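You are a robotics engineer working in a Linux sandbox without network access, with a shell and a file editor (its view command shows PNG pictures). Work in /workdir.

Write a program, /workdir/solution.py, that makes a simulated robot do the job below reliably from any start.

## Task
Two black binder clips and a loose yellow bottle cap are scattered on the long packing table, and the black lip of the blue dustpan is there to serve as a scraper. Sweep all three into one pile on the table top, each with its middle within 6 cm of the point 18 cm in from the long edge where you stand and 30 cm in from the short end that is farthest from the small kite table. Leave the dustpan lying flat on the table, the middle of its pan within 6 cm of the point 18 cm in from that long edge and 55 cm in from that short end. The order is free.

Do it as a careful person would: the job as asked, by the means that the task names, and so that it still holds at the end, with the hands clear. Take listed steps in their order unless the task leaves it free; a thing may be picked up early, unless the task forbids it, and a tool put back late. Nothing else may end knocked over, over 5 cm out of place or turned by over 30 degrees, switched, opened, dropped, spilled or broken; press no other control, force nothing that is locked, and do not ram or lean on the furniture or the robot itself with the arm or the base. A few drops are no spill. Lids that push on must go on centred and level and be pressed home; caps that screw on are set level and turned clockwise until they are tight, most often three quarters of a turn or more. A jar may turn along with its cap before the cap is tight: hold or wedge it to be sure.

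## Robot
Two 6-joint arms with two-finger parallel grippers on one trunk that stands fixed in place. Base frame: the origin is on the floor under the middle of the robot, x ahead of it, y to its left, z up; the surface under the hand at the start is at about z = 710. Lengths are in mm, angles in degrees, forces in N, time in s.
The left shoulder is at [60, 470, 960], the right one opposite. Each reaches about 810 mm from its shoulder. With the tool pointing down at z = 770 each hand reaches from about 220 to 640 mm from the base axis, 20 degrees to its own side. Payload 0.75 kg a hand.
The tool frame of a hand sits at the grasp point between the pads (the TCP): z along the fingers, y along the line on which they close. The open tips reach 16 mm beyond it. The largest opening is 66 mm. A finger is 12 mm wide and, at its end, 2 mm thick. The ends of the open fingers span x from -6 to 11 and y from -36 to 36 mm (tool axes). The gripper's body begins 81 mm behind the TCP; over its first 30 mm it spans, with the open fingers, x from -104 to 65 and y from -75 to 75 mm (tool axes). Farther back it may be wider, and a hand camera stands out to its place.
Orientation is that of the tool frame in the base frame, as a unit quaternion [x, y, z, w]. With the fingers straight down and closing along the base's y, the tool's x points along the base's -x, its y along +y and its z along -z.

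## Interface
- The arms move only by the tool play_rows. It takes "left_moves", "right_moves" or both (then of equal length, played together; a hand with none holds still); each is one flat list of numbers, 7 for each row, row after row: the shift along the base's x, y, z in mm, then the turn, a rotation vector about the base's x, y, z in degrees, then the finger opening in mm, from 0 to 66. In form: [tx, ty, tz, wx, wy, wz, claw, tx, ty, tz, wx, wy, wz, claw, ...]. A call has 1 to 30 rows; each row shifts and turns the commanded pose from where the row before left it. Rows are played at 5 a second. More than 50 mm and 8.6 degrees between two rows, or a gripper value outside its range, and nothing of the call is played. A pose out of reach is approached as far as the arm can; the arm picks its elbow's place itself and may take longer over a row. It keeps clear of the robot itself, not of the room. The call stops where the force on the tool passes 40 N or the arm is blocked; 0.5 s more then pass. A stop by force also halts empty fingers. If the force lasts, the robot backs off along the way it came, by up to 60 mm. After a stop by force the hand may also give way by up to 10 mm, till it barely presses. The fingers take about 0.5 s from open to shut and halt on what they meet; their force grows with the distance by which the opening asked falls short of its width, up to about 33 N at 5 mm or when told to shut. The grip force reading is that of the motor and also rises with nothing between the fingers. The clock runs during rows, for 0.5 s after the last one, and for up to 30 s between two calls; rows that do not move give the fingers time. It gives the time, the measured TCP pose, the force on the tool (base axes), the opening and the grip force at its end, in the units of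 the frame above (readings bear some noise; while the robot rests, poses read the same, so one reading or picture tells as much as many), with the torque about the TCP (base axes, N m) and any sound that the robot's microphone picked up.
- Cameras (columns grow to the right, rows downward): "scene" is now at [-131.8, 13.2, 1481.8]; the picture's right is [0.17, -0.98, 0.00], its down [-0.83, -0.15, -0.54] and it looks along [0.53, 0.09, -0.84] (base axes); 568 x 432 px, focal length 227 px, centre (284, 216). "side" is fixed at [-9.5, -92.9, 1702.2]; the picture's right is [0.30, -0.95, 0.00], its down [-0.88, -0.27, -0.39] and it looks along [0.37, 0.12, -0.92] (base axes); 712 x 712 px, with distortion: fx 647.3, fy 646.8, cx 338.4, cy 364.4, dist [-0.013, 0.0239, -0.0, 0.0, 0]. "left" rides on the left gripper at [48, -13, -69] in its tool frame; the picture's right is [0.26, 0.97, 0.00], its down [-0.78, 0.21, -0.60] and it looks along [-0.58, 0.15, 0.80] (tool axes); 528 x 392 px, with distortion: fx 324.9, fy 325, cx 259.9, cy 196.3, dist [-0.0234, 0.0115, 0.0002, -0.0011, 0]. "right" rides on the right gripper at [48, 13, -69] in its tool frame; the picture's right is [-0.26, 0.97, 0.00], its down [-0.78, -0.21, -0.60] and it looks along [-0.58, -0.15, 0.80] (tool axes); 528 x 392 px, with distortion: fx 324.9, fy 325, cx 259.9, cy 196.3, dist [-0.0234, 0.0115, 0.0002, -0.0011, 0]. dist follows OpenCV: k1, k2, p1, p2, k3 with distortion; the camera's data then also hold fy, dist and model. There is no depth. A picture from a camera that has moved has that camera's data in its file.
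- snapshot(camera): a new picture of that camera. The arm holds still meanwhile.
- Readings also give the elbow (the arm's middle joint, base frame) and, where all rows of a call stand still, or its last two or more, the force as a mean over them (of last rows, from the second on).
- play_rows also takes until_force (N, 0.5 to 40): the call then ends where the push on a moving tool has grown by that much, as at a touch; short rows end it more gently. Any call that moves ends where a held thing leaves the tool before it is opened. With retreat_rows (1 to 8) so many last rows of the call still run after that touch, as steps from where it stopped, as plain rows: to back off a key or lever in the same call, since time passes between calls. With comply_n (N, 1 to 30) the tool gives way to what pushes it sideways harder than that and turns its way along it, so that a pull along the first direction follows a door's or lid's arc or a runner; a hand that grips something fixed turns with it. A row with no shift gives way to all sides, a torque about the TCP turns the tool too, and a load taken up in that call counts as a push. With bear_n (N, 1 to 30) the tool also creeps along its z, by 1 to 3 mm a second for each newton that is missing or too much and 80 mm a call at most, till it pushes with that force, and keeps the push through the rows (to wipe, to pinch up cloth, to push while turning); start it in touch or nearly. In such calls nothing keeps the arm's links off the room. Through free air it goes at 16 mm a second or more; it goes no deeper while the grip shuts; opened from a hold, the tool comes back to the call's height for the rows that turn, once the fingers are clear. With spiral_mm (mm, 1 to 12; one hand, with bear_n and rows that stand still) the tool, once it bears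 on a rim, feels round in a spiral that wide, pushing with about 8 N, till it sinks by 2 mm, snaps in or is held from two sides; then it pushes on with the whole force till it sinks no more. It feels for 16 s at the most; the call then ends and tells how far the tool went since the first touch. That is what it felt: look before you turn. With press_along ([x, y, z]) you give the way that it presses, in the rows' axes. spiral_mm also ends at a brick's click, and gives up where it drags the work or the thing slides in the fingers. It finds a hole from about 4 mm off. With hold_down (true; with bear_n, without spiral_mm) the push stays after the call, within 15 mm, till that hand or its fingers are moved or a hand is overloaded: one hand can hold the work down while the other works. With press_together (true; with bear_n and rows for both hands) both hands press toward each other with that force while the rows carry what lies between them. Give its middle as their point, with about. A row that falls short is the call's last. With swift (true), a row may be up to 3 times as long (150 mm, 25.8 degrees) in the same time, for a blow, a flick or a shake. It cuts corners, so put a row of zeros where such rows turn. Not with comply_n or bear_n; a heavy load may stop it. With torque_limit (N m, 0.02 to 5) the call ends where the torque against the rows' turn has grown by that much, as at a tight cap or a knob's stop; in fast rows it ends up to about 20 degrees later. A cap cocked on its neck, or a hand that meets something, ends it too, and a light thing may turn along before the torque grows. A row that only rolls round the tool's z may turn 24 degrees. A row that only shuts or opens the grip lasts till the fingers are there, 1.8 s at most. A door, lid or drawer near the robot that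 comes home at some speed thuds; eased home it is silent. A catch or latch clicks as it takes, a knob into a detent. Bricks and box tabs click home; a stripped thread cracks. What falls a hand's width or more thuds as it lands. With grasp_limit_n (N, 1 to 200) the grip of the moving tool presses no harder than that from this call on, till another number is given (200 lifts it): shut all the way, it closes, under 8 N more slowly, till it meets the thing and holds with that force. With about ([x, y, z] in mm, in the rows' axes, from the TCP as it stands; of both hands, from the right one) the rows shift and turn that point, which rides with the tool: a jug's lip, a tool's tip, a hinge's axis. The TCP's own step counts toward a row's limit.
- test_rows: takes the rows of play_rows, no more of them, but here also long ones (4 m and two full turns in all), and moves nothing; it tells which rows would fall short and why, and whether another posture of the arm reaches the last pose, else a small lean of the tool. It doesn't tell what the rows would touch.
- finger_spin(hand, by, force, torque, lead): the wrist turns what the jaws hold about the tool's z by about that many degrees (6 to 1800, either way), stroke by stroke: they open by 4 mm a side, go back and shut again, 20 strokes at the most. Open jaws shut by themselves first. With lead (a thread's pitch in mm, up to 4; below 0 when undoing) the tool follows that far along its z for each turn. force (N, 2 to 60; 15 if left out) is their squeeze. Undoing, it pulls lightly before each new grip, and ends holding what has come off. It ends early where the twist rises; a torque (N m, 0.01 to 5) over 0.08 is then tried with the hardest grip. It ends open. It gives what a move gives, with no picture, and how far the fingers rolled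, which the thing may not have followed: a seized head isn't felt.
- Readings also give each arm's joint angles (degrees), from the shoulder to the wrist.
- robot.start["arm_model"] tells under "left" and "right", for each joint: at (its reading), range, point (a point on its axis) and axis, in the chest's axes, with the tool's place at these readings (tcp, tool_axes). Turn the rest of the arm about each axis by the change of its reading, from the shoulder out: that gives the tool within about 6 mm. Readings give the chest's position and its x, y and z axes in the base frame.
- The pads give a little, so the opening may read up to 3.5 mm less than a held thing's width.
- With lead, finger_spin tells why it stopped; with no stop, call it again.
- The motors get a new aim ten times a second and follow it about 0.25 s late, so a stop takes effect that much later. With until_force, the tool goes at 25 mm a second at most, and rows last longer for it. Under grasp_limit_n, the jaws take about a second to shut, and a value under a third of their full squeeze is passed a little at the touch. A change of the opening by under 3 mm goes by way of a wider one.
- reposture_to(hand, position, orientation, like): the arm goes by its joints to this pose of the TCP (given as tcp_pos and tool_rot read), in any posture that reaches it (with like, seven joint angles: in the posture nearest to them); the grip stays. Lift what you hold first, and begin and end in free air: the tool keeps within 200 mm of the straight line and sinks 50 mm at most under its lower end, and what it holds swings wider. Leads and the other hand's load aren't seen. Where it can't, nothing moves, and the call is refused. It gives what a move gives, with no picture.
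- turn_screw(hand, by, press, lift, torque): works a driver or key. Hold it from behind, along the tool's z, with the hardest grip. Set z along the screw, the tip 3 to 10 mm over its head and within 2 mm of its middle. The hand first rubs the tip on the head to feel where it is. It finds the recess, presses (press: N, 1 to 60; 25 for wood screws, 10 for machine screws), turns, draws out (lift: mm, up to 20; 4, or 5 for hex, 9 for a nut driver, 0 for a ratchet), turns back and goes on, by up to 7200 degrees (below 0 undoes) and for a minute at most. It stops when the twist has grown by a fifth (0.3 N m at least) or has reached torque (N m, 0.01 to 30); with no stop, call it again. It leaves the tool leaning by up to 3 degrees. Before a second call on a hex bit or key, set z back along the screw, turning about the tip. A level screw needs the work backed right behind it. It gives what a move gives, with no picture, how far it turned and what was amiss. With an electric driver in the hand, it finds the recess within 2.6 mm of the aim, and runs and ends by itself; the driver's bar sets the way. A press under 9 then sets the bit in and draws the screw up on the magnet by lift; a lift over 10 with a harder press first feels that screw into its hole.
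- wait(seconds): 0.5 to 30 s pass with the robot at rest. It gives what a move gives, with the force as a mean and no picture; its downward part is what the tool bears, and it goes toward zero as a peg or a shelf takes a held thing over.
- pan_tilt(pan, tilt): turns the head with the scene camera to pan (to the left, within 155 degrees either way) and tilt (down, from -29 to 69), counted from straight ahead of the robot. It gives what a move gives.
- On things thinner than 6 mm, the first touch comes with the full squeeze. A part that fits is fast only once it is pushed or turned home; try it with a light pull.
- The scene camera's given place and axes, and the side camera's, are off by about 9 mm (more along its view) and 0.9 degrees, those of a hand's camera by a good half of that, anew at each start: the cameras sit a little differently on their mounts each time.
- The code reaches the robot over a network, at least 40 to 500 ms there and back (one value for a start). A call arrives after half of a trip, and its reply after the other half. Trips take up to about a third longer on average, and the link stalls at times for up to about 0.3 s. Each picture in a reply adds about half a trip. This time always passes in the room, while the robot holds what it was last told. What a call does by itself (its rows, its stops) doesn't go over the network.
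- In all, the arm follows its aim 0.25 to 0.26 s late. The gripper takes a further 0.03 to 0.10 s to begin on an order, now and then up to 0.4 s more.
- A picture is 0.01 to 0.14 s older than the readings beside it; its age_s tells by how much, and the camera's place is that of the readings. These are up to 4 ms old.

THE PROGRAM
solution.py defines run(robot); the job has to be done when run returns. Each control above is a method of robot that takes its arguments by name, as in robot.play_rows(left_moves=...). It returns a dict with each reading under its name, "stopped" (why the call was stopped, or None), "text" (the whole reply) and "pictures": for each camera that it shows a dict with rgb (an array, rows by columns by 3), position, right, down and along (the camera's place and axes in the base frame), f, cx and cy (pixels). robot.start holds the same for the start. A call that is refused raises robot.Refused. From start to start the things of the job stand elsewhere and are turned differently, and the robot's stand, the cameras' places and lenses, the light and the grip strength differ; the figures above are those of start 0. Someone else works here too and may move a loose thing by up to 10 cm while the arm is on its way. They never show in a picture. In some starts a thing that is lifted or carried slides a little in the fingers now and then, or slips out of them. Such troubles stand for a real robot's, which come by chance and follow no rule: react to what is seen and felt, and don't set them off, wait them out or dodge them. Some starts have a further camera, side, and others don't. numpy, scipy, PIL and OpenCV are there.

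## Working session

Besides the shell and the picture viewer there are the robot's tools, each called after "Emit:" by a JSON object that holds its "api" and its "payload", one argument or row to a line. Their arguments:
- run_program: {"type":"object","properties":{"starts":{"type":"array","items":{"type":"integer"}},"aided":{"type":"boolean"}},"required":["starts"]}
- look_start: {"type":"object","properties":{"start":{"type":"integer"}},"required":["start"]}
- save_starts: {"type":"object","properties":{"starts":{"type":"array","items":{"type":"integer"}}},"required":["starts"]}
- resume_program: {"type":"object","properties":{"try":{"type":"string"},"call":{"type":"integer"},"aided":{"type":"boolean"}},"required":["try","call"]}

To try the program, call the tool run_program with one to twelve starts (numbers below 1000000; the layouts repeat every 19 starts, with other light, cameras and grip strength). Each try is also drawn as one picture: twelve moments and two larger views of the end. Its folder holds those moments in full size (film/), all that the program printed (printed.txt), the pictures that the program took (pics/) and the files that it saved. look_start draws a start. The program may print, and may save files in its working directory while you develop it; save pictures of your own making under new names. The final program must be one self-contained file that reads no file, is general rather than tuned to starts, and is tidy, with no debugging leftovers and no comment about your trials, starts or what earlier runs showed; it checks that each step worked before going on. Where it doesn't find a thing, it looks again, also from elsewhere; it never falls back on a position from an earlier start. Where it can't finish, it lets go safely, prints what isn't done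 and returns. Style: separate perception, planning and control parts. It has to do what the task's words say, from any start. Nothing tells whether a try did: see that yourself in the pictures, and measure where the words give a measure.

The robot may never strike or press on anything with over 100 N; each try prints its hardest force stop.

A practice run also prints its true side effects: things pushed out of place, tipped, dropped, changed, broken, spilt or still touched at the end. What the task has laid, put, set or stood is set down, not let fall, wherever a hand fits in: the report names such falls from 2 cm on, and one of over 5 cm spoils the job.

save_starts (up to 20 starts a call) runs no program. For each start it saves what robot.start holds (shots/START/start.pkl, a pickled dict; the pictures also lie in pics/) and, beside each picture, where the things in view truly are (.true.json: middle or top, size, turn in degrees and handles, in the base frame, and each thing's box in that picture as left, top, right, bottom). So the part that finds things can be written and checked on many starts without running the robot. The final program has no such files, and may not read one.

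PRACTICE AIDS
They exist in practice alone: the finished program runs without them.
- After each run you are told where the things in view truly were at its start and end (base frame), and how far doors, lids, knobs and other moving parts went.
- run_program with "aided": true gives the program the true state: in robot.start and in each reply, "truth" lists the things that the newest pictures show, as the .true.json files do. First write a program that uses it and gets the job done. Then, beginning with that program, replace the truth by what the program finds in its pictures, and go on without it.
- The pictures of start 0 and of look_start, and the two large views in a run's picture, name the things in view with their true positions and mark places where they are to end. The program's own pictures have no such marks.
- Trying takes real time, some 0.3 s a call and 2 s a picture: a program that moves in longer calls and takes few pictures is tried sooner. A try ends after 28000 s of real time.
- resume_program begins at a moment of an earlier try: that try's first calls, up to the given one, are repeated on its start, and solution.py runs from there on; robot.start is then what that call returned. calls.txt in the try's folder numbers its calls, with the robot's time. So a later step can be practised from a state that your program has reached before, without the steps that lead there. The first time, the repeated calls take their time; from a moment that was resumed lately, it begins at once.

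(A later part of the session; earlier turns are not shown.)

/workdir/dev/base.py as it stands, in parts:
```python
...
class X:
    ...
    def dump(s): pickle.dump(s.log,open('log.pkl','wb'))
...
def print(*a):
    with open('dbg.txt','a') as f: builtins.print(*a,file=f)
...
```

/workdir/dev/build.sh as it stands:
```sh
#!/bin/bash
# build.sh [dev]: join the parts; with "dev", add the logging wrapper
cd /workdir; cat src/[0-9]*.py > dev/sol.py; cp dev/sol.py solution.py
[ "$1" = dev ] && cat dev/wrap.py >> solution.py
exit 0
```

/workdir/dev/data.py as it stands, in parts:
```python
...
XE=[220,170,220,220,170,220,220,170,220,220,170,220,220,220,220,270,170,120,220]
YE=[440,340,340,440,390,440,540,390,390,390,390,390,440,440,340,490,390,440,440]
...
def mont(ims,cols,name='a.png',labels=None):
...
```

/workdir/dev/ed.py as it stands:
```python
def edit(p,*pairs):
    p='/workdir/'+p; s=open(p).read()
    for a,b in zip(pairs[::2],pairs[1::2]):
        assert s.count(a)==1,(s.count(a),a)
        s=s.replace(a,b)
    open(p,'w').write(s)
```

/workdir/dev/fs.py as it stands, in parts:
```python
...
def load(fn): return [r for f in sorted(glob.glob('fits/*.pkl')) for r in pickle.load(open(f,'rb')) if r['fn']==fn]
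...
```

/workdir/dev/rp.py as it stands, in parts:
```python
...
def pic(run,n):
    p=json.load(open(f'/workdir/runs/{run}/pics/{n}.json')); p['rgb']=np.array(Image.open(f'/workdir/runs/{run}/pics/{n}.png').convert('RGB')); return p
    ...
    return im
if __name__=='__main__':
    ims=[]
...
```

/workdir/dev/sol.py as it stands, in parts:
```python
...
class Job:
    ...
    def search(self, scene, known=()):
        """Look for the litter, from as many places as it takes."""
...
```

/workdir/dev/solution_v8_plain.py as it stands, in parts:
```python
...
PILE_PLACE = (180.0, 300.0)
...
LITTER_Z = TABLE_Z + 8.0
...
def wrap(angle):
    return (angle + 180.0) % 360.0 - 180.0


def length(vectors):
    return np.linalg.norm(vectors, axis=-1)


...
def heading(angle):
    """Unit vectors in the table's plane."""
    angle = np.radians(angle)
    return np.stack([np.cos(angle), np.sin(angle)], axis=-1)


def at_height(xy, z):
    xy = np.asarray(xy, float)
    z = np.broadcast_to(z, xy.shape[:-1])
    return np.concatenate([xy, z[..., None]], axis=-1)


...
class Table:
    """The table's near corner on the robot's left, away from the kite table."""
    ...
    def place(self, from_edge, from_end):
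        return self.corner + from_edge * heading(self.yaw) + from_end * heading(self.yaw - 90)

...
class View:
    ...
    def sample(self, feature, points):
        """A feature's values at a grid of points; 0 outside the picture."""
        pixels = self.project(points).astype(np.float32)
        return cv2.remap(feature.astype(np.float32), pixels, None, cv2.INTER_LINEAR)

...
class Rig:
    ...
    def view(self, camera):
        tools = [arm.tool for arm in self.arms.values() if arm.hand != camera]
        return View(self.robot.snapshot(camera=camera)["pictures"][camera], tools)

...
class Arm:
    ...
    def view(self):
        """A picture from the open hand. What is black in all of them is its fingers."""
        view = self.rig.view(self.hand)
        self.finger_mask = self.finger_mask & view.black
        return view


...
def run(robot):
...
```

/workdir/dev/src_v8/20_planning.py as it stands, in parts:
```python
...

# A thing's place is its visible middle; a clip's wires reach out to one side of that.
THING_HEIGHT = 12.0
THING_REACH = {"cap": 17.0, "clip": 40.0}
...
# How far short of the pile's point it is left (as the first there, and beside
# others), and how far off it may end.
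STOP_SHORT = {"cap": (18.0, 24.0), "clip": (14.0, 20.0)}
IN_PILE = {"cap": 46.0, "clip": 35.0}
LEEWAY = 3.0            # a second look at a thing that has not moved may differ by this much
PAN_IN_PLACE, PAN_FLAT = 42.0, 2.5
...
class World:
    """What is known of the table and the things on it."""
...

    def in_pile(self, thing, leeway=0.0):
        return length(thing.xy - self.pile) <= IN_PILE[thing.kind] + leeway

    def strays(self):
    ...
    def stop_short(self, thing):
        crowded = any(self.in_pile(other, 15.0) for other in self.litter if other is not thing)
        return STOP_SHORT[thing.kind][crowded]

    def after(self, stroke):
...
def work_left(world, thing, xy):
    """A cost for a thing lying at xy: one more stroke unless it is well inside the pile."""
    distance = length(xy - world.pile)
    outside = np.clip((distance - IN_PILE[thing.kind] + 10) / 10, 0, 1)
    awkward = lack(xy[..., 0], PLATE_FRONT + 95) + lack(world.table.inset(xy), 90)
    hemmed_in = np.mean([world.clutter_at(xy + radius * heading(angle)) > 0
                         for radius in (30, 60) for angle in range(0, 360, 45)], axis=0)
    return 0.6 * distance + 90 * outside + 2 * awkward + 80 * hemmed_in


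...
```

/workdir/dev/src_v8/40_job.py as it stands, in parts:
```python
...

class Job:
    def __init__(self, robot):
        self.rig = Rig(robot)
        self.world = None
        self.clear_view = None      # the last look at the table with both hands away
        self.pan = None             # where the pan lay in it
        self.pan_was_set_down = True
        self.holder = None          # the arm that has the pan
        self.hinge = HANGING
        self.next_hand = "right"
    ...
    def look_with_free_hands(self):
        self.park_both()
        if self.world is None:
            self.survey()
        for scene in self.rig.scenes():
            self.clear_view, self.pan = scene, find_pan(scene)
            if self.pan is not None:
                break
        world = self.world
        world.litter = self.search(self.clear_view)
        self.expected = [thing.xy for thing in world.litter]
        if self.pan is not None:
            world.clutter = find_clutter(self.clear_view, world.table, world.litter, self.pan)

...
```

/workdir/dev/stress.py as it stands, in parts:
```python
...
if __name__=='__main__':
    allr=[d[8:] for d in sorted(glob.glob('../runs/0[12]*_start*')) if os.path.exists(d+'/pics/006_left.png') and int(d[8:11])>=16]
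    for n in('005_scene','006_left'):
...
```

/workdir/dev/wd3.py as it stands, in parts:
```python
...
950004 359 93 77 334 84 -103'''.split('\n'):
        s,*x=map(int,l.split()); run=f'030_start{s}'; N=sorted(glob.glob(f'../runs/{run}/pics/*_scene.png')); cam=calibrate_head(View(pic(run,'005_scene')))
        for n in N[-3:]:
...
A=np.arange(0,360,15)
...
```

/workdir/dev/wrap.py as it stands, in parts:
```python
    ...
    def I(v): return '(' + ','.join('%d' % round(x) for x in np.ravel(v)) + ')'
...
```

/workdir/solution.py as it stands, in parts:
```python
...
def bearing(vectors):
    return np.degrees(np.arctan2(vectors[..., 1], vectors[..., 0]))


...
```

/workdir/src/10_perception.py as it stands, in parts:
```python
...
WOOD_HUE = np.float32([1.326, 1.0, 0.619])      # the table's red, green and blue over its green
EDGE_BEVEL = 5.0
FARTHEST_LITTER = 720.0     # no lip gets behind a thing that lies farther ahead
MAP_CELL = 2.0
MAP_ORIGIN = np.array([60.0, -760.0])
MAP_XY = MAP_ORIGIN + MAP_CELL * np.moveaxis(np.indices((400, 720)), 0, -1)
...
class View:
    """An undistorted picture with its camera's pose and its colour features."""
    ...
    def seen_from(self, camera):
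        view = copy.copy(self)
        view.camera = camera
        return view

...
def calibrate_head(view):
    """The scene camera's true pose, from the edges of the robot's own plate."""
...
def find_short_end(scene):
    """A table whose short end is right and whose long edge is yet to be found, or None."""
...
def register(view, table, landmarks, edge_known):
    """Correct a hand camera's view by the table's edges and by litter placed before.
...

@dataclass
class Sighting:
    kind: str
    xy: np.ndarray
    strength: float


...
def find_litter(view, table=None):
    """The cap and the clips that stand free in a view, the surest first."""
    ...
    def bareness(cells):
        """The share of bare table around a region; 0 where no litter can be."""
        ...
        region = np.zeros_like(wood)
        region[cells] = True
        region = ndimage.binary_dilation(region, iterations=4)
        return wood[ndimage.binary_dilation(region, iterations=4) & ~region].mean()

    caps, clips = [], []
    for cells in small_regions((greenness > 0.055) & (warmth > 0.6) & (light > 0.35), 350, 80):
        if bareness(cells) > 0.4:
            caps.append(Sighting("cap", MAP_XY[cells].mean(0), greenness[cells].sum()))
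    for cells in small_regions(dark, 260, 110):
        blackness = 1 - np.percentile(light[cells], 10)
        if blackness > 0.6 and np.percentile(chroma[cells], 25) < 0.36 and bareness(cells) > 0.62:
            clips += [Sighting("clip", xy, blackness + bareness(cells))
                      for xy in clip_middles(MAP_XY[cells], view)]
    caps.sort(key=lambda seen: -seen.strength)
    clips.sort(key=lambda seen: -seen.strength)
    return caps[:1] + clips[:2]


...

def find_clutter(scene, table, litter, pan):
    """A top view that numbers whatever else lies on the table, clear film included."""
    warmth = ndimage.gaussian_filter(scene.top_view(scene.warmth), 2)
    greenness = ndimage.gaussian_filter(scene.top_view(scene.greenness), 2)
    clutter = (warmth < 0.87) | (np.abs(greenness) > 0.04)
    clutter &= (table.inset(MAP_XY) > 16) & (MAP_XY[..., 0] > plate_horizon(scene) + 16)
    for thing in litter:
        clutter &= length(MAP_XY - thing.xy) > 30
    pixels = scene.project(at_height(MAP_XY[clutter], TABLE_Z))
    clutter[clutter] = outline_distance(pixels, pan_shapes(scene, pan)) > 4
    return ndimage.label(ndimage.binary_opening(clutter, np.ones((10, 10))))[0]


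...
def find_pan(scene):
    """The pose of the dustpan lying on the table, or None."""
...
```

```bash
cd /workdir/dev && cat > wd4.py <<'E'
from wd3 import *
near=np.array([length(s['xy']-s['pile'])<65 for s in S])
G=np.moveaxis(np.mgrid[-64:65:2,-64:65:2],0,-1)
al=G@heading(A).T; ac=G@heading(A+90).T
for k in (11,15,19):
  for s in S:
    l=np.log(s['v'].sample(s['v'].light,at_height(s['xy']+G,LITTER_Z))+.05); s['f']=l-ndimage.median_filter(l,k); s['w']=s['v'].sample(s['v'].warmth,at_height(s['xy']+G,LITTER_Z))
  for name,fn in (('abs',np.abs),('capped',lambda f:np.abs(np.minimum(f,.1)))):
    for r0,r1,w in ((28,44,6),(30,46,7),(28,42,8)):
        M=(al>=r0)&(al<=r1)&(abs(ac)<=w); M=M/M.sum((0,1))
        D=np.array([np.tensordot(fn(s['f']),M) for s in S]); Wm=np.array([np.tensordot(s['w'],M) for s in S])
        for a in (.02,.025,.03,.035):
            P=(D>a)|(Wm<.4); none=~P.any(1); P[none]=True
            miss=np.array([np.abs(wrap(A[p]-s['yaw']-90)).min() for p,s in zip(P,S)])
            gain=np.array([(length(s['xy']-s['pile'])+15-length(s['xy']+15*heading(A[p])-s['pile']).max(), length(s['xy']-s['pile'])+15-length(s['true']-s['pile'])) for p,s in zip(P,S)])[near]
            g=np.minimum(gain,15); ok=g[:,1]>10
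            print(k,name,r0,r1,w,a,'miss>30:',(miss>30).sum(),'none',none.sum(),'gain',g[ok].mean(0).round(1),(g[ok,0]>9).mean().round(2),'excess',(g[:,0]-gain[:,1]).max().round(1))
E
python3 wd4.py
```

```text
11 abs 28 44 6 0.02 miss>30: 4 none 7 gain [10.3 14.3] 0.68 excess 5.3
11 abs 28 44 6 0.025 miss>30: 10 none 17 gain [10.9 14.3] 0.74 excess 18.5
11 abs 28 44 6 0.03 miss>30: 31 none 39 gain [11.1 14.3] 0.74 excess 19.1
11 abs 28 44 6 0.035 miss>30: 55 none 57 gain [10.8 14.3] 0.74 excess 19.1
11 abs 30 46 7 0.02 miss>30: 3 none 5 gain [10.4 14.3] 0.7 excess 5.3
11 abs 30 46 7 0.025 miss>30: 17 none 21 gain [10.7 14.3] 0.74 excess 19.0
11 abs 30 46 7 0.03 miss>30: 43 none 41 gain [10.9 14.3] 0.73 excess 19.1
11 abs 30 46 7 0.035 miss>30: 62 none 52 gain [10.9 14.3] 0.74 excess 19.1
11 abs 28 42 8 0.02 miss>30: 5 none 8 gain [10.3 14.3] 0.68 excess 6.4
11 abs 28 42 8 0.025 miss>30: 13 none 26 gain [10.7 14.3] 0.72 excess 15.6
11 abs 28 42 8 0.03 miss>30: 42 none 42 gain [11.2 14.3] 0.75 excess 19.1
11 abs 28 42 8 0.035 miss>30: 65 none 69 gain [10.8 14.3] 0.74 excess 19.1
11 capped 28 44 6 0.02 miss>30: 4 none 7 gain [10.3 14.3] 0.68 excess 5.3
11 capped 28 44 6 0.025 miss>30: 10 none 17 gain [10.9 14.3] 0.74 excess 18.5
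11 capped 28 44 6 0.03 miss>30: 31 none 39 gain [11.1 14.3] 0.75 excess 19.1
11 capped 28 44 6 0.035 miss>30: 55 none 57 gain [10.9 14.3] 0.75 excess 19.1
11 capped 30 46 7 0.02 miss>30: 3 none 5 gain [10.4 14.3] 0.7 excess 5.3
11 capped 30 46 7 0.025 miss>30: 17 none 21 gain [10.8 14.3] 0.74 excess 19.0
11 capped 30 46 7 0.03 miss>30: 43 none 41 gain [11.  14.3] 0.74 excess 19.1
11 capped 30 46 7 0.035 miss>30: 61 none 53 gain [11.1 14.3] 0.75 excess 19.1
11 capped 28 42 8 0.02 miss>30: 5 none 8 gain [10.3 14.3] 0.68 excess 6.4
11 capped 28 42 8 0.025 miss>30: 13 none 26 gain [10.8 14.3] 0.72 excess 15.6
11 capped 28 42 8 0.03 miss>30: 42 none 42 gain [11.3 14.3] 0.76 excess 19.1
11 capped 28 42 8 0.035 miss>30: 65 none 69 gain [10.8 14.3] 0.74 excess 19.1
15 abs 28 44 6 0.02 miss>30: 0 none 0 gain [ 8.  14.3] 0.49 excess 4.1
15 abs 28 44 6 0.025 miss>30: 2 none 1 gain [ 9.4 14.3] 0.6 excess 5.3
15 abs 28 44 6 0.03 miss>30: 2 none 4 gain [10.3 14.3] 0.68 excess 5.3
15 abs 28 44 6 0.035 miss>30: 5 none 9 gain [10.6 14.3] 0.7 excess 5.3
15 abs 30 46 7 0.02 miss>30: 0 none 0 gain [ 8.2 14.3] 0.49 excess 4.4
15 abs 30 46 7 0.025 miss>30: 2 none 3 gain [ 9.9 14.3] 0.64 excess 5.3
15 abs 30 46 7 0.03 miss>30: 4 none 5 gain [10.4 14.3] 0.69 excess 5.3
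15 abs 30 46 7 0.035 miss>30: 10 none 11 gain [10.6 14.3] 0.71 excess 18.6
15 abs 28 42 8 0.02 miss>30: 0 none 0 gain [ 7.9 14.3] 0.48 excess 4.1
15 abs 28 42 8 0.025 miss>30: 2 none 3 gain [ 9.4 14.3] 0.6 excess 4.1
15 abs 28 42 8 0.03 miss>30: 3 none 6 gain [10.4 14.3] 0.68 excess 5.3
15 abs 28 42 8 0.035 miss>30: 8 none 10 gain [10.6 14.3] 0.7 excess 6.4
15 capped 28 44 6 0.02 miss>30: 0 none 0 gain [ 8.  14.3] 0.49 excess 4.1
15 capped 28 44 6 0.025 miss>30: 2 none 1 gain [ 9.5 14.3] 0.6 excess 5.3
15 capped 28 44 6 0.03 miss>30: 2 none 4 gain [10.4 14.3] 0.69 excess 5.3
15 capped 28 44 6 0.035 miss>30: 5 none 9 gain [10.7 14.3] 0.71 excess 5.3
15 capped 30 46 7 0.02 miss>30: 0 none 0 gain [ 8.2 14.3] 0.49 excess 4.4
15 capped 30 46 7 0.025 miss>30: 2 none 3 gain [ 9.9 14.3] 0.64 excess 5.3
15 capped 30 46 7 0.03 miss>30: 4 none 5 gain [10.5 14.3] 0.7 excess 5.3
15 capped 30 46 7 0.035 miss>30: 10 none 11 gain [10.8 14.3] 0.72 excess 18.6
15 capped 28 42 8 0.02 miss>30: 0 none 0 gain [ 7.9 14.3] 0.48 excess 4.1
15 capped 28 42 8 0.025 miss>30: 2 none 3 gain [ 9.5 14.3] 0.6 excess 4.1
15 capped 28 42 8 0.03 miss>30: 3 none 6 gain [10.4 14.3] 0.68 excess 5.3
15 capped 28 42 8 0.035 miss>30: 8 none 10 gain [10.7 14.3] 0.7 excess 6.4
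19 abs 28 44 6 0.02 miss>30: 0 none 0 gain [ 4.8 14.3] 0.23 excess 4.1
19 abs 28 44 6 0.025 miss>30: 0 none 0 gain [ 7.2 14.3] 0.44 excess 4.1
19 abs 28 44 6 0.03 miss>30: 0 none 2 gain [ 8.9 14.3] 0.56 excess 4.4
19 abs 28 44 6 0.035 miss>30: 1 none 2 gain [ 9.6 14.3] 0.62 excess 4.4
19 abs 30 46 7 0.02 miss>30: 0 none 0 gain [ 5.6 14.3] 0.3 excess 4.1
19 abs 30 46 7 0.025 miss>30: 1 none 0 gain [ 7.7 14.3] 0.46 excess 4.4
19 abs 30 46 7 0.03 miss>30: 0 none 2 gain [ 8.9 14.3] 0.56 excess 4.4
19 abs 30 46 7 0.035 miss>30: 3 none 3 gain [ 9.8 14.3] 0.64 excess 4.4
19 abs 28 42 8 0.02 miss>30: 0 none 0 gain [ 5.4 14.3] 0.28 excess 4.1
19 abs 28 42 8 0.025 miss>30: 0 none 0 gain [ 7.5 14.3] 0.44 excess 4.1
19 abs 28 42 8 0.03 miss>30: 1 none 1 gain [ 9.  14.3] 0.57 excess 4.1
19 abs 28 42 8 0.035 miss>30: 1 none 2 gain [ 9.5 14.3] 0.6 excess 4.4
19 capped 28 44 6 0.02 miss>30: 0 none 0 gain [ 4.8 14.3] 0.23 excess 4.1
19 capped 28 44 6 0.025 miss>30: 0 none 0 gain [ 7.3 14.3] 0.44 excess 4.1
19 capped 28 44 6 0.03 miss>30: 0 none 2 gain [ 9.  14.3] 0.56 excess 4.4
19 capped 28 44 6 0.035 miss>30: 1 none 2 gain [ 9.7 14.3] 0.63 excess 4.4
19 capped 30 46 7 0.02 miss>30: 0 none 0 gain [ 5.6 14.3] 0.3 excess 4.1
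19 capped 30 46 7 0.025 miss>30: 1 none 0 gain [ 7.7 14.3] 0.46 excess 4.4
19 capped 30 46 7 0.03 miss>30: 0 none 2 gain [ 8.9 14.3] 0.56 excess 4.4
19 capped 30 46 7 0.035 miss>30: 3 none 3 gain [ 9.9 14.3] 0.66 excess 4.4
19 capped 28 42 8 0.02 miss>30: 0 none 0 gain [ 5.4 14.3] 0.28 excess 4.1
19 capped 28 42 8 0.025 miss>30: 0 none 0 gain [ 7.6 14.3] 0.45 excess 4.1
19 capped 28 42 8 0.03 miss>30: 1 none 1 gain [ 9.  14.3] 0.57 excess 4.1
19 capped 28 42 8 0.035 miss>30: 1 none 2 gain [ 9.5 14.3] 0.6 excess 4.4
```

```bash
cd /workdir/dev && rm -rf src_v8 && cp -r ../src src_v8 && python3 - <<'E'
from ed import edit
edit('src/10_perception.py','''@dataclass
class Sighting:
    kind: str
    xy: np.ndarray
    strength: float
''','''SIDES = np.arange(0, 360, 15)
WIRE_SHIFT = 15.0       # a clip's middle lies this far from its black body's, toward its wires


@dataclass
class Sighting:
    kind: str
    xy: np.ndarray      # the middle of its body
    strength: float
    wires: np.ndarray   # for each of the SIDES, whether wires may reach out that way

    def middles(self):
        """The places where its middle may be."""
        return self.xy + WIRE_SHIFT * heading(SIDES) * self.wires[:, None]
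''','''            caps.append(Sighting("cap", MAP_XY[cells].mean(0), greenness[cells].sum()))
''','''            caps.append(Sighting("cap", MAP_XY[cells].mean(0), greenness[cells].sum(),
                                 np.zeros(len(SIDES), bool)))
''','''            clips += [Sighting("clip", xy, blackness + bareness(cells))
''','''            clips += [Sighting("clip", xy, blackness + bareness(cells), wire_sides(view, xy))
''','''def find_clutter(''','''def wire_sides(view, xy):
    """The sides of a clip's body that do not show plain wood; all, if no wire is made out."""
    grid = np.moveaxis(np.mgrid[-64:65:2, -64:65:2], 0, -1)
    light, warmth = (view.sample(feature, at_height(xy + grid, LITTER_Z))
                     for feature in (view.light, view.warmth))
    detail = np.abs(np.log((light + 0.05) / (ndimage.median_filter(light, 15) + 0.05)))
    strips = [(np.abs(grid @ heading(side) - 38) <= 8) & (np.abs(grid @ heading(side + 90)) <= 7)
              for side in SIDES]
    wires = np.array([detail[s].mean() > 0.025 or warmth[s].mean() < 0.4 for s in strips])
    return wires if wires.any() else ~wires


def find_clutter(''')
E
./build.sh; cat > wd5.py <<'E'
from rp import *
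from data import XE,YE
import glob,os,pickle
from multiprocessing import Pool
def one(run):
    s=int(run.split('start')[1])%19; T=Table(np.array([XE[s],YE[s]]),0.); pile=T.place(*PILE_PLACE)
    N=[os.path.basename(f)[:-4] for f in sorted(glob.glob(f'../runs/{run}/pics/*_scene.png'))][1:]
    cam=calibrate_head(View(pic(run,N[0]))); C=[]
    for n in N[6:]:
        L=find_litter(View(pic(run,n)).seen_from(cam),T)
        if len(L)<3 or max(length(t.xy-pile) for t in L)>80: continue
        if not C or not all(min(length(t.xy-u.xy) for u in C[-1][-1][1])<5 for t in L): C.append([])
        C[-1].append((n,L))
    return run,pile,C
if __name__=='__main__':
    if not os.path.exists('piles.pkl'):
        runs=[d[8:] for d in sorted(glob.glob('../runs/0[23]*_start*')) if os.path.exists(d+'/pics/006_left.png')]
        with Pool(2) as P: pickle.dump(P.map(one,runs),open('piles.pkl','wb'))
    R=pickle.load(open('piles.pkl','rb')); old={'cap':46,'clip':35}
    rules={'old':lambda t,p:length(t.xy-p)<=old[t.kind]}
    for r in (46,47,48,50):
        rules['one%d'%r]=lambda t,p,r=r:length(t.middles()-p).max()<=r
        rules['or%d'%r]=lambda t,p,r=r:length(t.middles()-p).max()<=r or length(t.xy-p)<=old[t.kind]
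    for name,f in rules.items():
        D=[[any(all(f(t,p) for t in L) for n,L in c[:1]) for c in C] for run,p,C in R if C]
        print(name,len(D),'share done',np.mean(sum(D,[])).round(2),'first done at',np.bincount([d.index(True) for d in D if any(d)]),'never',sum(not any(d) for d in D))
E
time python3 wd5.py
```

```text
old 107 share done 0.49 first done at [69 15  7  3  0  0  2  1  2  0  0  0  1] never 7
one46 107 share done 0.56 first done at [73 11 10  1  0  0  1  0  2] never 9
or46 107 share done 0.59 first done at [79 10 10  1  0  0  1  0  2] never 4
one47 107 share done 0.58 first done at [76 10  9  1  0  0  1  0  2] never 8
or47 107 share done 0.61 first done at [81  9  9  1  0  0  1  0  2] never 4
one48 107 share done 0.62 first done at [81  8 10  1  0  0  2  0  1] never 4
or48 107 share done 0.63 first done at [83  7 10  1  0  0  2  0  1] never 3
one50 107 share done 0.67 first done at [86  8  7  1  0  0  2] never 3
or50 107 share done 0.67 first done at [86  8  7  1  0  0  2] never 3
real	3m4.360s
user	4m56.567s
sys	0m31.733s
```

```bash
cd /workdir/dev && cat > wd6.py <<'E'
from rp import *
import pickle
R=pickle.load(open('piles.pkl','rb')); ims=[]; lab=[]
for run,p,C in R:
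    if len(C)>=6:
        cam=calibrate_head(View(pic(run,'005_scene'))); print(run,int(run.split('start')[1])%19)
        G=p+np.moveaxis(np.indices((190,190)),0,-1)*-1.0+95
        for c in C[:10]:
            n,L=c[-1]; P=pic(run,n); v=View(P).seen_from(cam)
            o=np.dstack([v.sample(P['rgb'][...,k],at_height(G,LITTER_Z)) for k in range(3)]).clip(0,255).astype(np.uint8).copy()
            for t in L:
                for m in t.xy+40*heading(SIDES[t.wires]): cv2.circle(o,np.round(95-(m-p)).astype(int)[::-1].tolist(),1,(0,255,0))
            cv2.circle(o,(95,95),48,(255,255,255)); ims.append(o); lab.append(n[:3]+' '+'/'.join(str(round(max(length(t.middles()-p).max() for t in L))) for n,L in c[:3]))
        while len(ims)%10: ims.append(ims[-1]*0); lab.append('')
mont(ims,10,labels=lab)
E
python3 wd6.py
```

```text
020_start5708 8
021_start7617 17
026_start380007 7
027_start380008 8
028_start760008 8
030_start950004 4
```

View /workdir/pics/a.png

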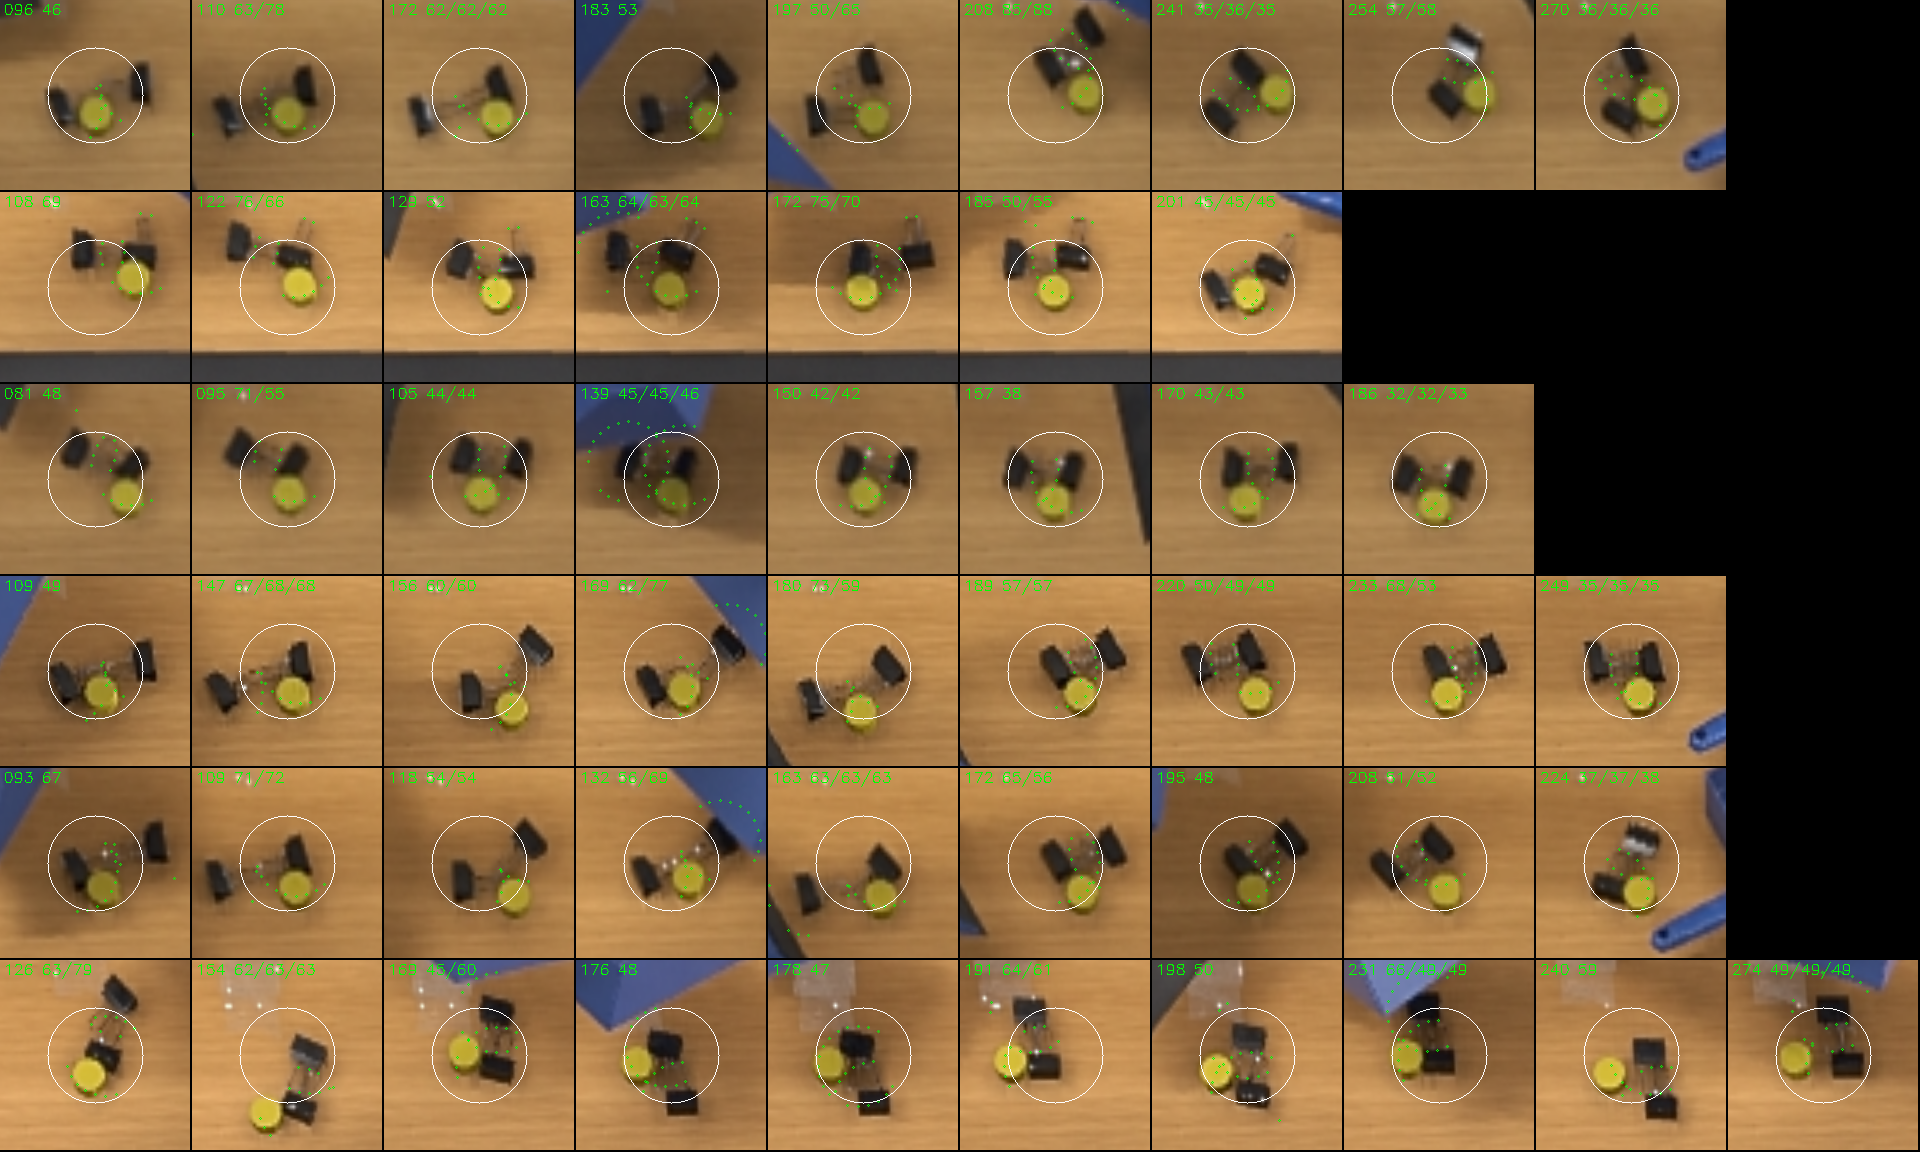

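```bash
cd /workdir/dev && cat wrap.py | head -70; cat > wd7.py <<'E'
from sol import *
import glob,re,pickle,os
from multiprocessing import Pool
def over_(t,p): return max(length(t.xy+15*heading(SIDES[t.wires])-p).max()-length(t.xy-p),-6)
def one(d):
    Lg=pickle.load(open(d+'/log.pkl','rb')); P={i:l['pictures']['scene'] for i,(n,kw,l,h) in enumerate(Lg) if n=='snapshot' and kw['camera']=='scene'}
    cam=calibrate_head(View(P[min(P)])); R=[]; seen=sw=None
    for l in open(d+'/dbg.txt'):
        if 'TABLE' in l: pile=np.array(eval(re.search(r'\(.*?\)',l)[0]))
        if 'SEEN' in l:
            v=View(P[max(i for i in P if i<=int(l.split()[0]))]).seen_from(cam)
            s=[Sighting(k,np.array(eval(p),float),1,wire_sides(v,np.array(eval(p),float))) for k,p in re.findall(r'(cap|clip)(\(.*?\))',l)]
            if sw is not None and len(s)==3==len(seen):
                exp=[np.array(eval(p)) for p in re.findall(r'\(.*?\)',sw)][2:]
                i=np.argmax([length(e-t.xy) for e,t in zip(exp,seen)]); t=seen[i]
                if t.kind=='clip' and length(exp[i]-pile)<35:
                    u=(pile-t.xy)/length(pile-t.xy)
                    q=min([x for x in s if x.kind=='clip'],key=lambda x:(x.xy-pile)@u+1000*(length(x.xy-exp[i])>70))
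                    R.append((length(t.xy-pile),over_(t,pile),over_(q,q.xy+40*u),(q.xy-exp[i])@u))
            seen=s; sw=None
        if 'SWEEP' in l: sw=l
        if 'Trying again' in l: sw=None
    return R
if __name__=='__main__':
    with Pool(2) as P: R=np.array(sum(P.map(one,[d for d in sorted(glob.glob('../runs/02[0-7]*')) if os.path.exists(d+'/log.pkl')]),[]))
    for name,m in (('nudge',R[:,0]<80),('long',R[:,0]>=80)):
        for lo,hi in ((-7,-3),(-3,5),(5,12),(12,16)):
            k=m&(R[:,1]>=lo)&(R[:,1]<hi)
            if k.any(): print(name,lo,hi,k.sum(),'after',np.percentile(R[k,2],[10,25,50,75,90]).round(),'overshoot',np.percentile(R[k,3],[10,25,50,75,90]).round())
E
time python3 wd7.py
```

```text
# ---- development logger ----
import pickle, time, traceback
def _dev():
    global run
    np.set_printoptions(suppress=True, linewidth=200)
    st = dict(T={}, clock=0, n=0, job=None, log=[], depth=0)
    def P(*a):
        with open('dbg.txt', 'a') as f: print('%3d %5.1f' % (st['n'], st['clock']), *a, file=f)
    def I(v): return '(' + ','.join('%d' % round(x) for x in np.ravel(v)) + ')'
    def F(v): return '(' + ','.join('%.1f' % x for x in np.ravel(v)) + ')'
    def truepan():
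        t = st['T'].get('dustpan')
        if not t: return None
        t = t[0]; c = np.array(t['centre']); hd = np.array(t['handles'][0])
        B = np.array([[a, b, d] for a in (-171.5, 171.5) for b in (-122.5, 122.5) for d in (-32, 32)])
        Rm = lambda v: turn('z', v[0]) @ turn('y', v[1]) @ turn('x', v[2])
        def f(v):
            R = Rm(v); z = (B @ R.T)[:, 2]
            return np.r_[R @ [-118.5, 0, 17] + c - hd, (np.degrees(np.arccos(np.clip(R[2, 2], -1, 1))) - t['tilt']) * 1.4, np.ptp(z) - np.diff(t['foot_top_z']), wrap(v[0] - t['yaw']) * 1.4]
        v = min([least_squares(f, [t['yaw'], t['tilt'], s], max_nfev=15) for s in (-3, 3)], key=lambda r: r.cost).x
        return Pose(c + Rm(v) @ [171.5, 0, -32], Rm(v))
    def objs(): return ' '.join(n[0] + I(t['centre'][:2]) + ('^%d' % t['tilt'] if t.get('tilt', 0) > 8 else '') + ('z%d' % t['centre'][2] if abs(t['centre'][2] - 718) > 4 else '') for n in ('lid', 'binder clip') for t in st['T'].get(n, []))
    class Proxy:
        def __init__(s, r): s.r = r; s.start = r.start; s.Refused = r.Refused
        def __getattr__(s, name):
            def call(**kw):
                l = getattr(s.r, name)(**kw); st['n'] += 1; st['clock'] = l.get('clock', st['clock'])
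                if l.get('truth'):
                    T = {}
                    for t in l['truth']: T.setdefault(t['name'], []).append(t)
                    st['T'].update(T)
                j = st['job']
                st['log'].append((name, kw, l, None if j is None or j.holder is None else (j.holder.hand, j.hinge, j.held_pan().pos, j.held_pan().rot)))
                if name == 'play_rows':
                    h = list(kw)[0].split('_')[0]; pan = truepan(); a = j.rig.arms[h]; j.rig.readings = l
                    if j.holder is a or l['stopped']:
                        out = ['   ', h[0], len(kw[h + '_moves']) // 7, 'tcp' + I(l[h + '_tcp_pos']), 'op%.0f' % l[h + '_opening'], 'F%d' % length(l[h + '_force'])]
                        if pan is not None:
                            rel = pan.rot.T @ a.tool.rot @ TOOL_DOWN
                            out += ['lip' + I(pan.pos[:2]), 'z' + I(pan.points(np.array([[0, 122, 0], [0, -122, 0]]))[:, 2] - 710), 'y%d p%d' % (pan.yaw, -np.degrees(np.arcsin(pan.rot[2, 0]))), 'rel' + I(to_rotvec(rel)), 'g' + I((a.reading().pos - pan.pos) @ pan.rot)]
                            o = objs()
                            if o != st.get('o'): out.append(o); st['o'] = o
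                        P(*out, *(['STOP', l['stopped']] if l['stopped'] else []))
                    for w in ('reach', 'short', 'thud', 'clear of', 'sound'):
                        if w in l['text']: P('    TEXT', l['text'][max(0, l['text'].index(w) - 80):l['text'].index(w) + 120].replace('\n', ' | ')); break
                return l
            return call
    def hook(owner, name, before=None, after=None):
        f = owner[name] if isinstance(owner, dict) else getattr(owner, name)
        def g(*a, **k):
            if before: P(before(*a, **k))
            r = f(*a, **k)
            if after: P(after(r, *a, **k))
            return r
        owner.__setitem__(name, g) if isinstance(owner, dict) else setattr(owner, name, g)
    G = globals()
    import builtins
    def pr(*a, **k):
        builtins.print(*a, **k)
        if not k: P('PRINT', *a)
    G['print'] = pr
    hook(Job, 'sweep', lambda j, s: 'SWEEP %s %s %s->%s yaw %d pitch %d skew %d bank %d score %d exp %s' % (j.holder.hand, 'drag' if s.drawn else 'push', I(s.start), I(s.lip_at(s.travel)), wrap(s.front + 180 * s.drawn), s.pitch, round(s.front - s.course), s.bank, s.score, ' '.join(I(s.meeting(t)[0]) for t in j.world.litter)))
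    hook(Job, 'lay_down', lambda j, r, *a, **k: 'LAY %s lip %s yaw %d lean %d slide %s' % (j.holder.hand, I(r.lip), r.yaw, r.lean, I(r.slide)))
    hook(Job, 'pick_up', lambda j, a, r: 'PICK %s lean %d slide %d pan lip %s yaw %.1f' % (a.hand, r.lean, r.slide, I(j.pan.pos[:2]), j.pan.yaw) + (' true %s %.1f' % (I(truepan().pos[:2]), truepan().yaw) if truepan() else ''))
    hook(Job, 'pull_out', lambda j, a, g, e: 'PULL %s %s->%s rel %s pan lip %s yaw %.1f' % (a.hand, I(g.pos), I(e.pos), I(to_rotvec(j.pan.rot.T @ g.rot @ TOOL_DOWN)), I(j.pan.pos[:2]), j.pan.yaw))
    hook(Job, 'survey', after=lambda r, j: 'TABLE pile %s yaw %.2f' % (F(j.world.pile), j.world.table.yaw))
    hook(Job, 'search', after=lambda r, j, *a, **k: 'SEEN ' + ' '.join('%s%s:%d' % (t.kind, I(t.xy), length(t.xy - j.world.pile)) for t in r))
    hook(G, 'held_pan_error', after=lambda r, *a: '  hold ' + ('None' if r is None else '%s %s hinge %.1f' % (F(r[0]), F(r[1]), st['job'].hinge + r[2])))
nudge -7 -3 20 after [-6. -2.  1.  5.  8.] overshoot [-6.  1.  5. 14. 23.]
nudge -3 5 10 after [-1.  3.  7. 10. 11.] overshoot [-4. -0.  3.  6. 18.]
nudge 5 12 9 after [ 2.  6. 10. 13. 14.] overshoot [-5. -0.  4.  8. 11.]
nudge 12 16 12 after [-5.  6. 10. 12. 14.] overshoot [-0.  1.  6. 14. 21.]
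long -7 -3 47 after [-6. -6.  3.  7. 11.] overshoot [-7. -5.  1.  8. 14.]
long -3 5 25 after [ 6.  6. 10. 11. 12.] overshoot [-11.  -6.  -2.   1.   8.]
long 5 12 25 after [ 4.  6.  8. 10. 10.] overshoot [-10.  -6.  -2.   4.   6.]
long 12 16 45 after [-0.  5. 10. 14. 15.] overshoot [-11.  -6.   4.   9.  15.]
real	0m23.933s
user	0m41.537s
sys	0m2.173s
```

```bash
cd /workdir/dev && python3 - <<'E'
from ed import edit
edit('src/10_perception.py','''SIDES = np.arange(0, 360, 15)
WIRE_SHIFT = 15.0       # a clip's middle lies this far from its black body's, toward its wires


''','','''EDGE_BEVEL = 5.0
''','''EDGE_BEVEL = 5.0
WIRE_SHIFT = 15.0           # a clip's middle lies this far from its body's, toward its wires
''','''    xy: np.ndarray      # the middle of its body
    strength: float
    wires: np.ndarray   # for each of the SIDES, whether wires may reach out that way
''','''    xy: np.ndarray                      # the middle of its body
    strength: float
    wires: frozenset = frozenset()      # the directions in which wires may reach out from it
''','''        return self.xy + WIRE_SHIFT * heading(SIDES) * self.wires[:, None]
''','''        return np.array([self.xy + WIRE_SHIFT * heading(side) for side in self.wires] or [self.xy])
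''','''greenness[cells].sum(),
                                 np.zeros(len(SIDES), bool)))
''','''greenness[cells].sum()))
''','''    strips = [(np.abs(grid @ heading(side) - 38) <= 8) & (np.abs(grid @ heading(side + 90)) <= 7)
              for side in SIDES]
    wires = np.array([detail[s].mean() > 0.025 or warmth[s].mean() < 0.4 for s in strips])
    return wires if wires.any() else ~wires
''','''
    def may_hold_wires(side):
        strip = (np.abs(grid @ heading(side) - 38) <= 8) & (np.abs(grid @ heading(side + 90)) <= 7)
        return detail[strip].mean() > 0.025 or warmth[strip].mean() < 0.4

    sides = range(0, 360, 15)
    return frozenset(filter(may_hold_wires, sides)) or frozenset(sides)
''')
edit('src/20_planning.py','''# A thing's place is its visible middle; a clip's wires reach out to one side of that.
''','''# A thing's place is the middle of its body; a clip's wires reach out to one side of that.
''','''# others), and how far off it may end.
''','''# others), and how far off its middle and its body may end.
''','''IN_PILE = {"cap": 46.0, "clip": 35.0}
''','''IN_PILE, BODY_IN_PILE = {"cap": 46.0, "clip": 48.0}, 53.0
''','''    def in_pile(self, thing, leeway=0.0):
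        return length(thing.xy - self.pile) <= IN_PILE[thing.kind] + leeway
''','''    def limit(self, thing):
        """How far from the pile's point a thing may lie, turned as it is."""
        outward = length(thing.middles() - self.pile).max() - length(thing.xy - self.pile)
        return min(IN_PILE[thing.kind] - outward, BODY_IN_PILE)

    def in_pile(self, thing, leeway=0.0):
        return length(thing.xy - self.pile) <= self.limit(thing) + leeway
''','''        crowded = any(self.in_pile(other, 15.0) for other in self.litter if other is not thing)
        return STOP_SHORT[thing.kind][crowded]
''','''        """Things that it touches are driven on with it, and should end no farther off than it."""
        others = [other for other in self.litter if other is not thing]
        crowded = any(self.in_pile(other, 15.0) for other in others)
        forward, reach = heading(bearing(self.pile - thing.xy)), THING_REACH[thing.kind] + 12
        span = max(((other.xy - thing.xy) @ forward for other in others
                    if length(other.xy - thing.xy) < reach + THING_REACH[other.kind]), default=0.0)
        return max(STOP_SHORT[thing.kind][crowded], min(span / 2 + 3, self.limit(thing) - 10))
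''','''(distance - IN_PILE[thing.kind] + 10)''','''(distance - world.limit(thing) + 10)''')
edit('src/40_job.py','''class Job:
''','''def recalling(earlier, thing):
    """A sighting with what earlier ones showed of its wires, if it has not moved since."""
    wires = thing.wires.intersection(*(t.wires for t in earlier if length(t.xy - thing.xy) < 6))
    return replace(thing, wires=wires or thing.wires)


class Job:
''','''        world.litter = self.search(self.clear_view)
''','''        world.litter = [recalling(world.litter, thing) for thing in self.search(self.clear_view)]
''')
edit('dev/wrap.py',"""'%s%s:%d' % (t.kind, I(t.xy), length(t.xy - j.world.pile))""","""'%s%s:%d/%d' % (t.kind, I(t.xy), length(t.xy - j.world.pile), j.world.limit(t))""")
E
./build.sh; awk 'length>100' ../solution.py; grep -n IN_PILE ../solution.py; cat > t2.py <<'E'
from rp import *
import time
run='030_start950004'
v=View(pic(run,'005_scene')); cam=calibrate_head(v); v=v.seen_from(cam); tb=find_short_end(v); T=register(View(pic(run,'006_left')),tb,find_litter(v,tb),False)[1]
v=View(pic(run,'060_scene')).seen_from(cam); t=time.time(); L=find_litter(v,T); print(time.time()-t); pan=find_pan(v); C=find_clutter(v,T,L,pan)
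for n in '097 109 122 135 144 166 178 189 198 209 219 240 252 262 283 294 305 312'.split():
    W=World(T,C,find_litter(View(pic(run,n+'_scene')).seen_from(cam),T))
    print(n,[(t.kind,round(length(t.xy-W.pile)),round(W.limit(t)),round(W.stop_short(t))) for t in W.litter],all(map(W.in_pile,W.litter)))
E
python3 t2.py; cat sim.py
```

```text
724:IN_PILE, BODY_IN_PILE = {"cap": 46.0, "clip": 48.0}, 53.0
761:        return min(IN_PILE[thing.kind] - outward, BODY_IN_PILE)
0.09319591522216797
097 [('cap', 23, 46, 24), ('clip', 23, 40, 20), ('clip', 94, 37, 27)] False
109 [('cap', 90, 46, 24), ('clip', 68, 33, 23), ('clip', 19, 34, 24)] False
122 [('cap', 22, 46, 24), ('clip', 60, 53, 33), ('clip', 8, 36, 20)] False
135 [('cap', 63, 46, 24), ('clip', 20, 38, 14), ('clip', 55, 38, 28)] False
144 [('cap', 63, 46, 24), ('clip', 55, 38, 28), ('clip', 20, 38, 14)] False
166 [('cap', 15, 46, 24), ('clip', 20, 50, 22), ('clip', 42, 47, 28)] True
178 [('cap', 36, 46, 24), ('clip', 49, 52, 25), ('clip', 15, 33, 20)] True
189 [('cap', 45, 46, 24), ('clip', 18, 33, 20), ('clip', 48, 33, 23)] False
198 [('cap', 37, 46, 25), ('clip', 39, 36, 26), ('clip', 15, 34, 24)] False
209 [('cap', 34, 46, 24), ('clip', 9, 34, 24), ('clip', 50, 33, 23)] False
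219 [('cap', 33, 46, 24), ('clip', 9, 34, 24), ('clip', 48, 52, 30)] True
240 [('cap', 32, 46, 25), ('clip', 60, 53, 29), ('clip', 17, 37, 23)] False
252 [('cap', 30, 46, 28), ('clip', 25, 50, 28), ('clip', 43, 44, 30)] True
262 [('cap', 30, 46, 28), ('clip', 25, 33, 23), ('clip', 43, 44, 30)] True
283 [('cap', 30, 46, 25), ('clip', 19, 34, 24), ('clip', 43, 42, 32)] False
294 [('cap', 39, 46, 24), ('clip', 12, 33, 20), ('clip', 52, 36, 26)] False
305 [('cap', 40, 46, 24), ('clip', 34, 50, 30), ('clip', 20, 33, 23)] True
312 [('cap', 40, 46, 24), ('clip', 34, 41, 30), ('clip', 21, 33, 23)] True
from sol import *
from data import *
import time,sys,pickle,os
np.set_printoptions(suppress=True,precision=0,linewidth=200)
if not os.path.exists('worlds.pkl'):
    W=[]
    for k,D in survey().items():
        v=View(D['scene_ahead']); v=v.seen_from(calibrate_head(v)); T={(t['name'],tuple(t.get('centre',[]))):t for n in D if isinstance(D[n],dict) and n!='start' for t in D[n]['truth']}.values()
        tb=(np.array([D['xe'],D['ye']],float),0.); L=[('cap' if t['name']=='lid' else 'clip',np.array(t['centre'][:2]),1) for t in T if t['name'] in('lid','binder clip')]
        pan=find_pan(v); W.append((tb,find_clutter(v,Table(*tb),find_litter(v,Table(*tb)),pan),L,pan.pos[:2],pan.yaw))
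    pickle.dump(W,open('worlds.pkl','wb'))
W=pickle.load(open('worlds.pkl','rb')); eye=np.array([-142,0,1471.])
DR=[]
def sim(w,pan):
    out=[]; hand='right'; hold=False; n=0; done=[]
    for it in range(25):
        if not hold:
            if not w.strays() and w.pan_in_place(pan): return out,True
            r=plan_pick_up(w,hand,pan)
            if r is None: hand=OTHER[hand]; r=plan_pick_up(w,hand,pan)
            if r is None: return out+['NOPICK %s %d'%(pan.point([-171,0,0])[:2],pan.yaw)],False
            out.append('%s(l%d s%d)'%(hand[0].upper(),r.lean,r.slide)); tool=r.stages(40)[-1][0]; hold=True; n+=1; continue
        pl=[t.xy for t in w.litter]; way=plan_stand_aside(w,hand,tool,40,eye,pl)
        if way: tool=way[-1]; out.append('v%d'%hiding(hand,tool,pan_held_by(tool,40),eye,pl))
        s=StrokePlanner(hand,40,30 if n==1 else 60,done).next_stroke(w); r=None
        if s is None:
            r=None if w.strays() else plan_lay_down(w,hand,40)
            if r is None: r=plan_lay_down(w,hand,40,OTHER[hand])
            if r is None: s=StrokePlanner(hand,40,np.inf,done).next_stroke(w); out.append('forced')
            if r is None and s is None: return out+['STUCK'],False
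        way=plan_carry(hand,tool,s.stages(40)[0][0] if s else r.stages(40)[-1][0],40)
        if way is None: out.append('NOWAY')
        elif len(way)>1: out.append('hub')
        if s:
            tool=s.stages(40)[-1][0]; E=[s.meeting(t)[0] for t in w.litter]; DR.append((hand,s))
            mv=''.join(str(i) for i,(t,e) in enumerate(zip(w.litter,E)) if length(t.xy-e)>1)
            for t,e in zip(w.litter,E): t.xy=e
            out.append('%s%s:%d%s/p%d/sc%d/T%d'%(('B' if s.bank else '')+('drag' if s.drawn else 'push'),mv,wrap(s.course),'k%d'%round(s.front-s.course) if abs(s.front-s.course)>1 else '',s.pitch,s.score,-clutter_score(w,s[None])[0]))
        else:
            pan=pan_pose(r.lip,r.yaw); out.append('lay%s y%d l%d s%d'%(pan.point(PAN_MIDDLE)[:2]-w.pan_goal,r.yaw,r.lean,r.slide)); hold=False; hand=OTHER[hand]
    return out,False
if __name__=='__main__':
  ims=[]
  for k,(tb,c,L,lip,yaw) in enumerate(W):
    t=time.time(); out,ok=sim(World(Table(*tb),c,[Sighting(*l) for l in sorted(L,key=lambda l:(l[0],-l[1][1]))]),pan_pose(lip,yaw)); print(k,ok,'%.1fs'%(time.time()-t),' '.join(out))
    im=np.full(c.shape+(3,),255,np.uint8); im[Table(*tb).inset(MAP_XY)>0]=(230,200,150); im[c>0]=(170,170,220); im[MAP_XY[...,0]<169]//=2
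    px=lambda p:np.round((np.array(p)-MAP_ORIGIN)/2).astype(np.int32)[...,::-1]
    for l in L: cv2.circle(im,px(l[1]).tolist(),7,(0,0,0),-1)
    cv2.circle(im,px(Table(*tb).place(180,300)).tolist(),30,(0,150,0))
    for h,s in DR:
        e=s.landing_points(np.array([-121.5,121.5])); d=s.lip_at(s.travel)-s.start; col=(255,0,0) if h=='right' else (0,0,255)
        cv2.polylines(im,[px([e[0],e[1],e[1]+d,e[0]+d]).copy()],True,col); cv2.polylines(im,[px(e).copy()],False,col,2)
    DR.clear(); ims.append(im[::-1,::-1][90:,50:490])
  mont(ims,4,labels=range(19))
```

```bash
cd /workdir/dev && cat moved.py; ./build.sh dev
```

```text
from sol import *
import pickle
W=pickle.load(open('worlds.pkl','rb'))
for k,(tb,c,L,lip,yaw) in enumerate(W):
    w=World(Table(*tb),c,[Sighting(*l) for l in L]); out=[]
    for d in (60,100):
        s=''
        for a in range(0,360,20):
            pan=pan_pose(lip+d*heading(a),yaw)
            r=[h for h in ('right','left') if plan_pick_up(w,h,pan)]
            ch=r[0][0] if r else 'X'
            if not r:
                p=plan_pull_out(w,'right',pan) or plan_pull_out(w,'left',pan)
                if p: ch='f' if abs(wrap(p[0].yaw-yaw))>90 else str(round(abs(np.degrees(np.arcsin(p[0].rot[2,1])))/10))
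                if ch=='X' and w.table.inset(pan_pose(lip+d*heading(a),yaw).point([-130,0,0])[:2])<40: ch='-'
            s+= '.' if ch=='r' else ch
        out.append(s)
    print(k,'edge',tb[0][0],'centre',np.round(pan_pose(lip,yaw).point([-171,0,0])[:2]),round(yaw),*out)
```

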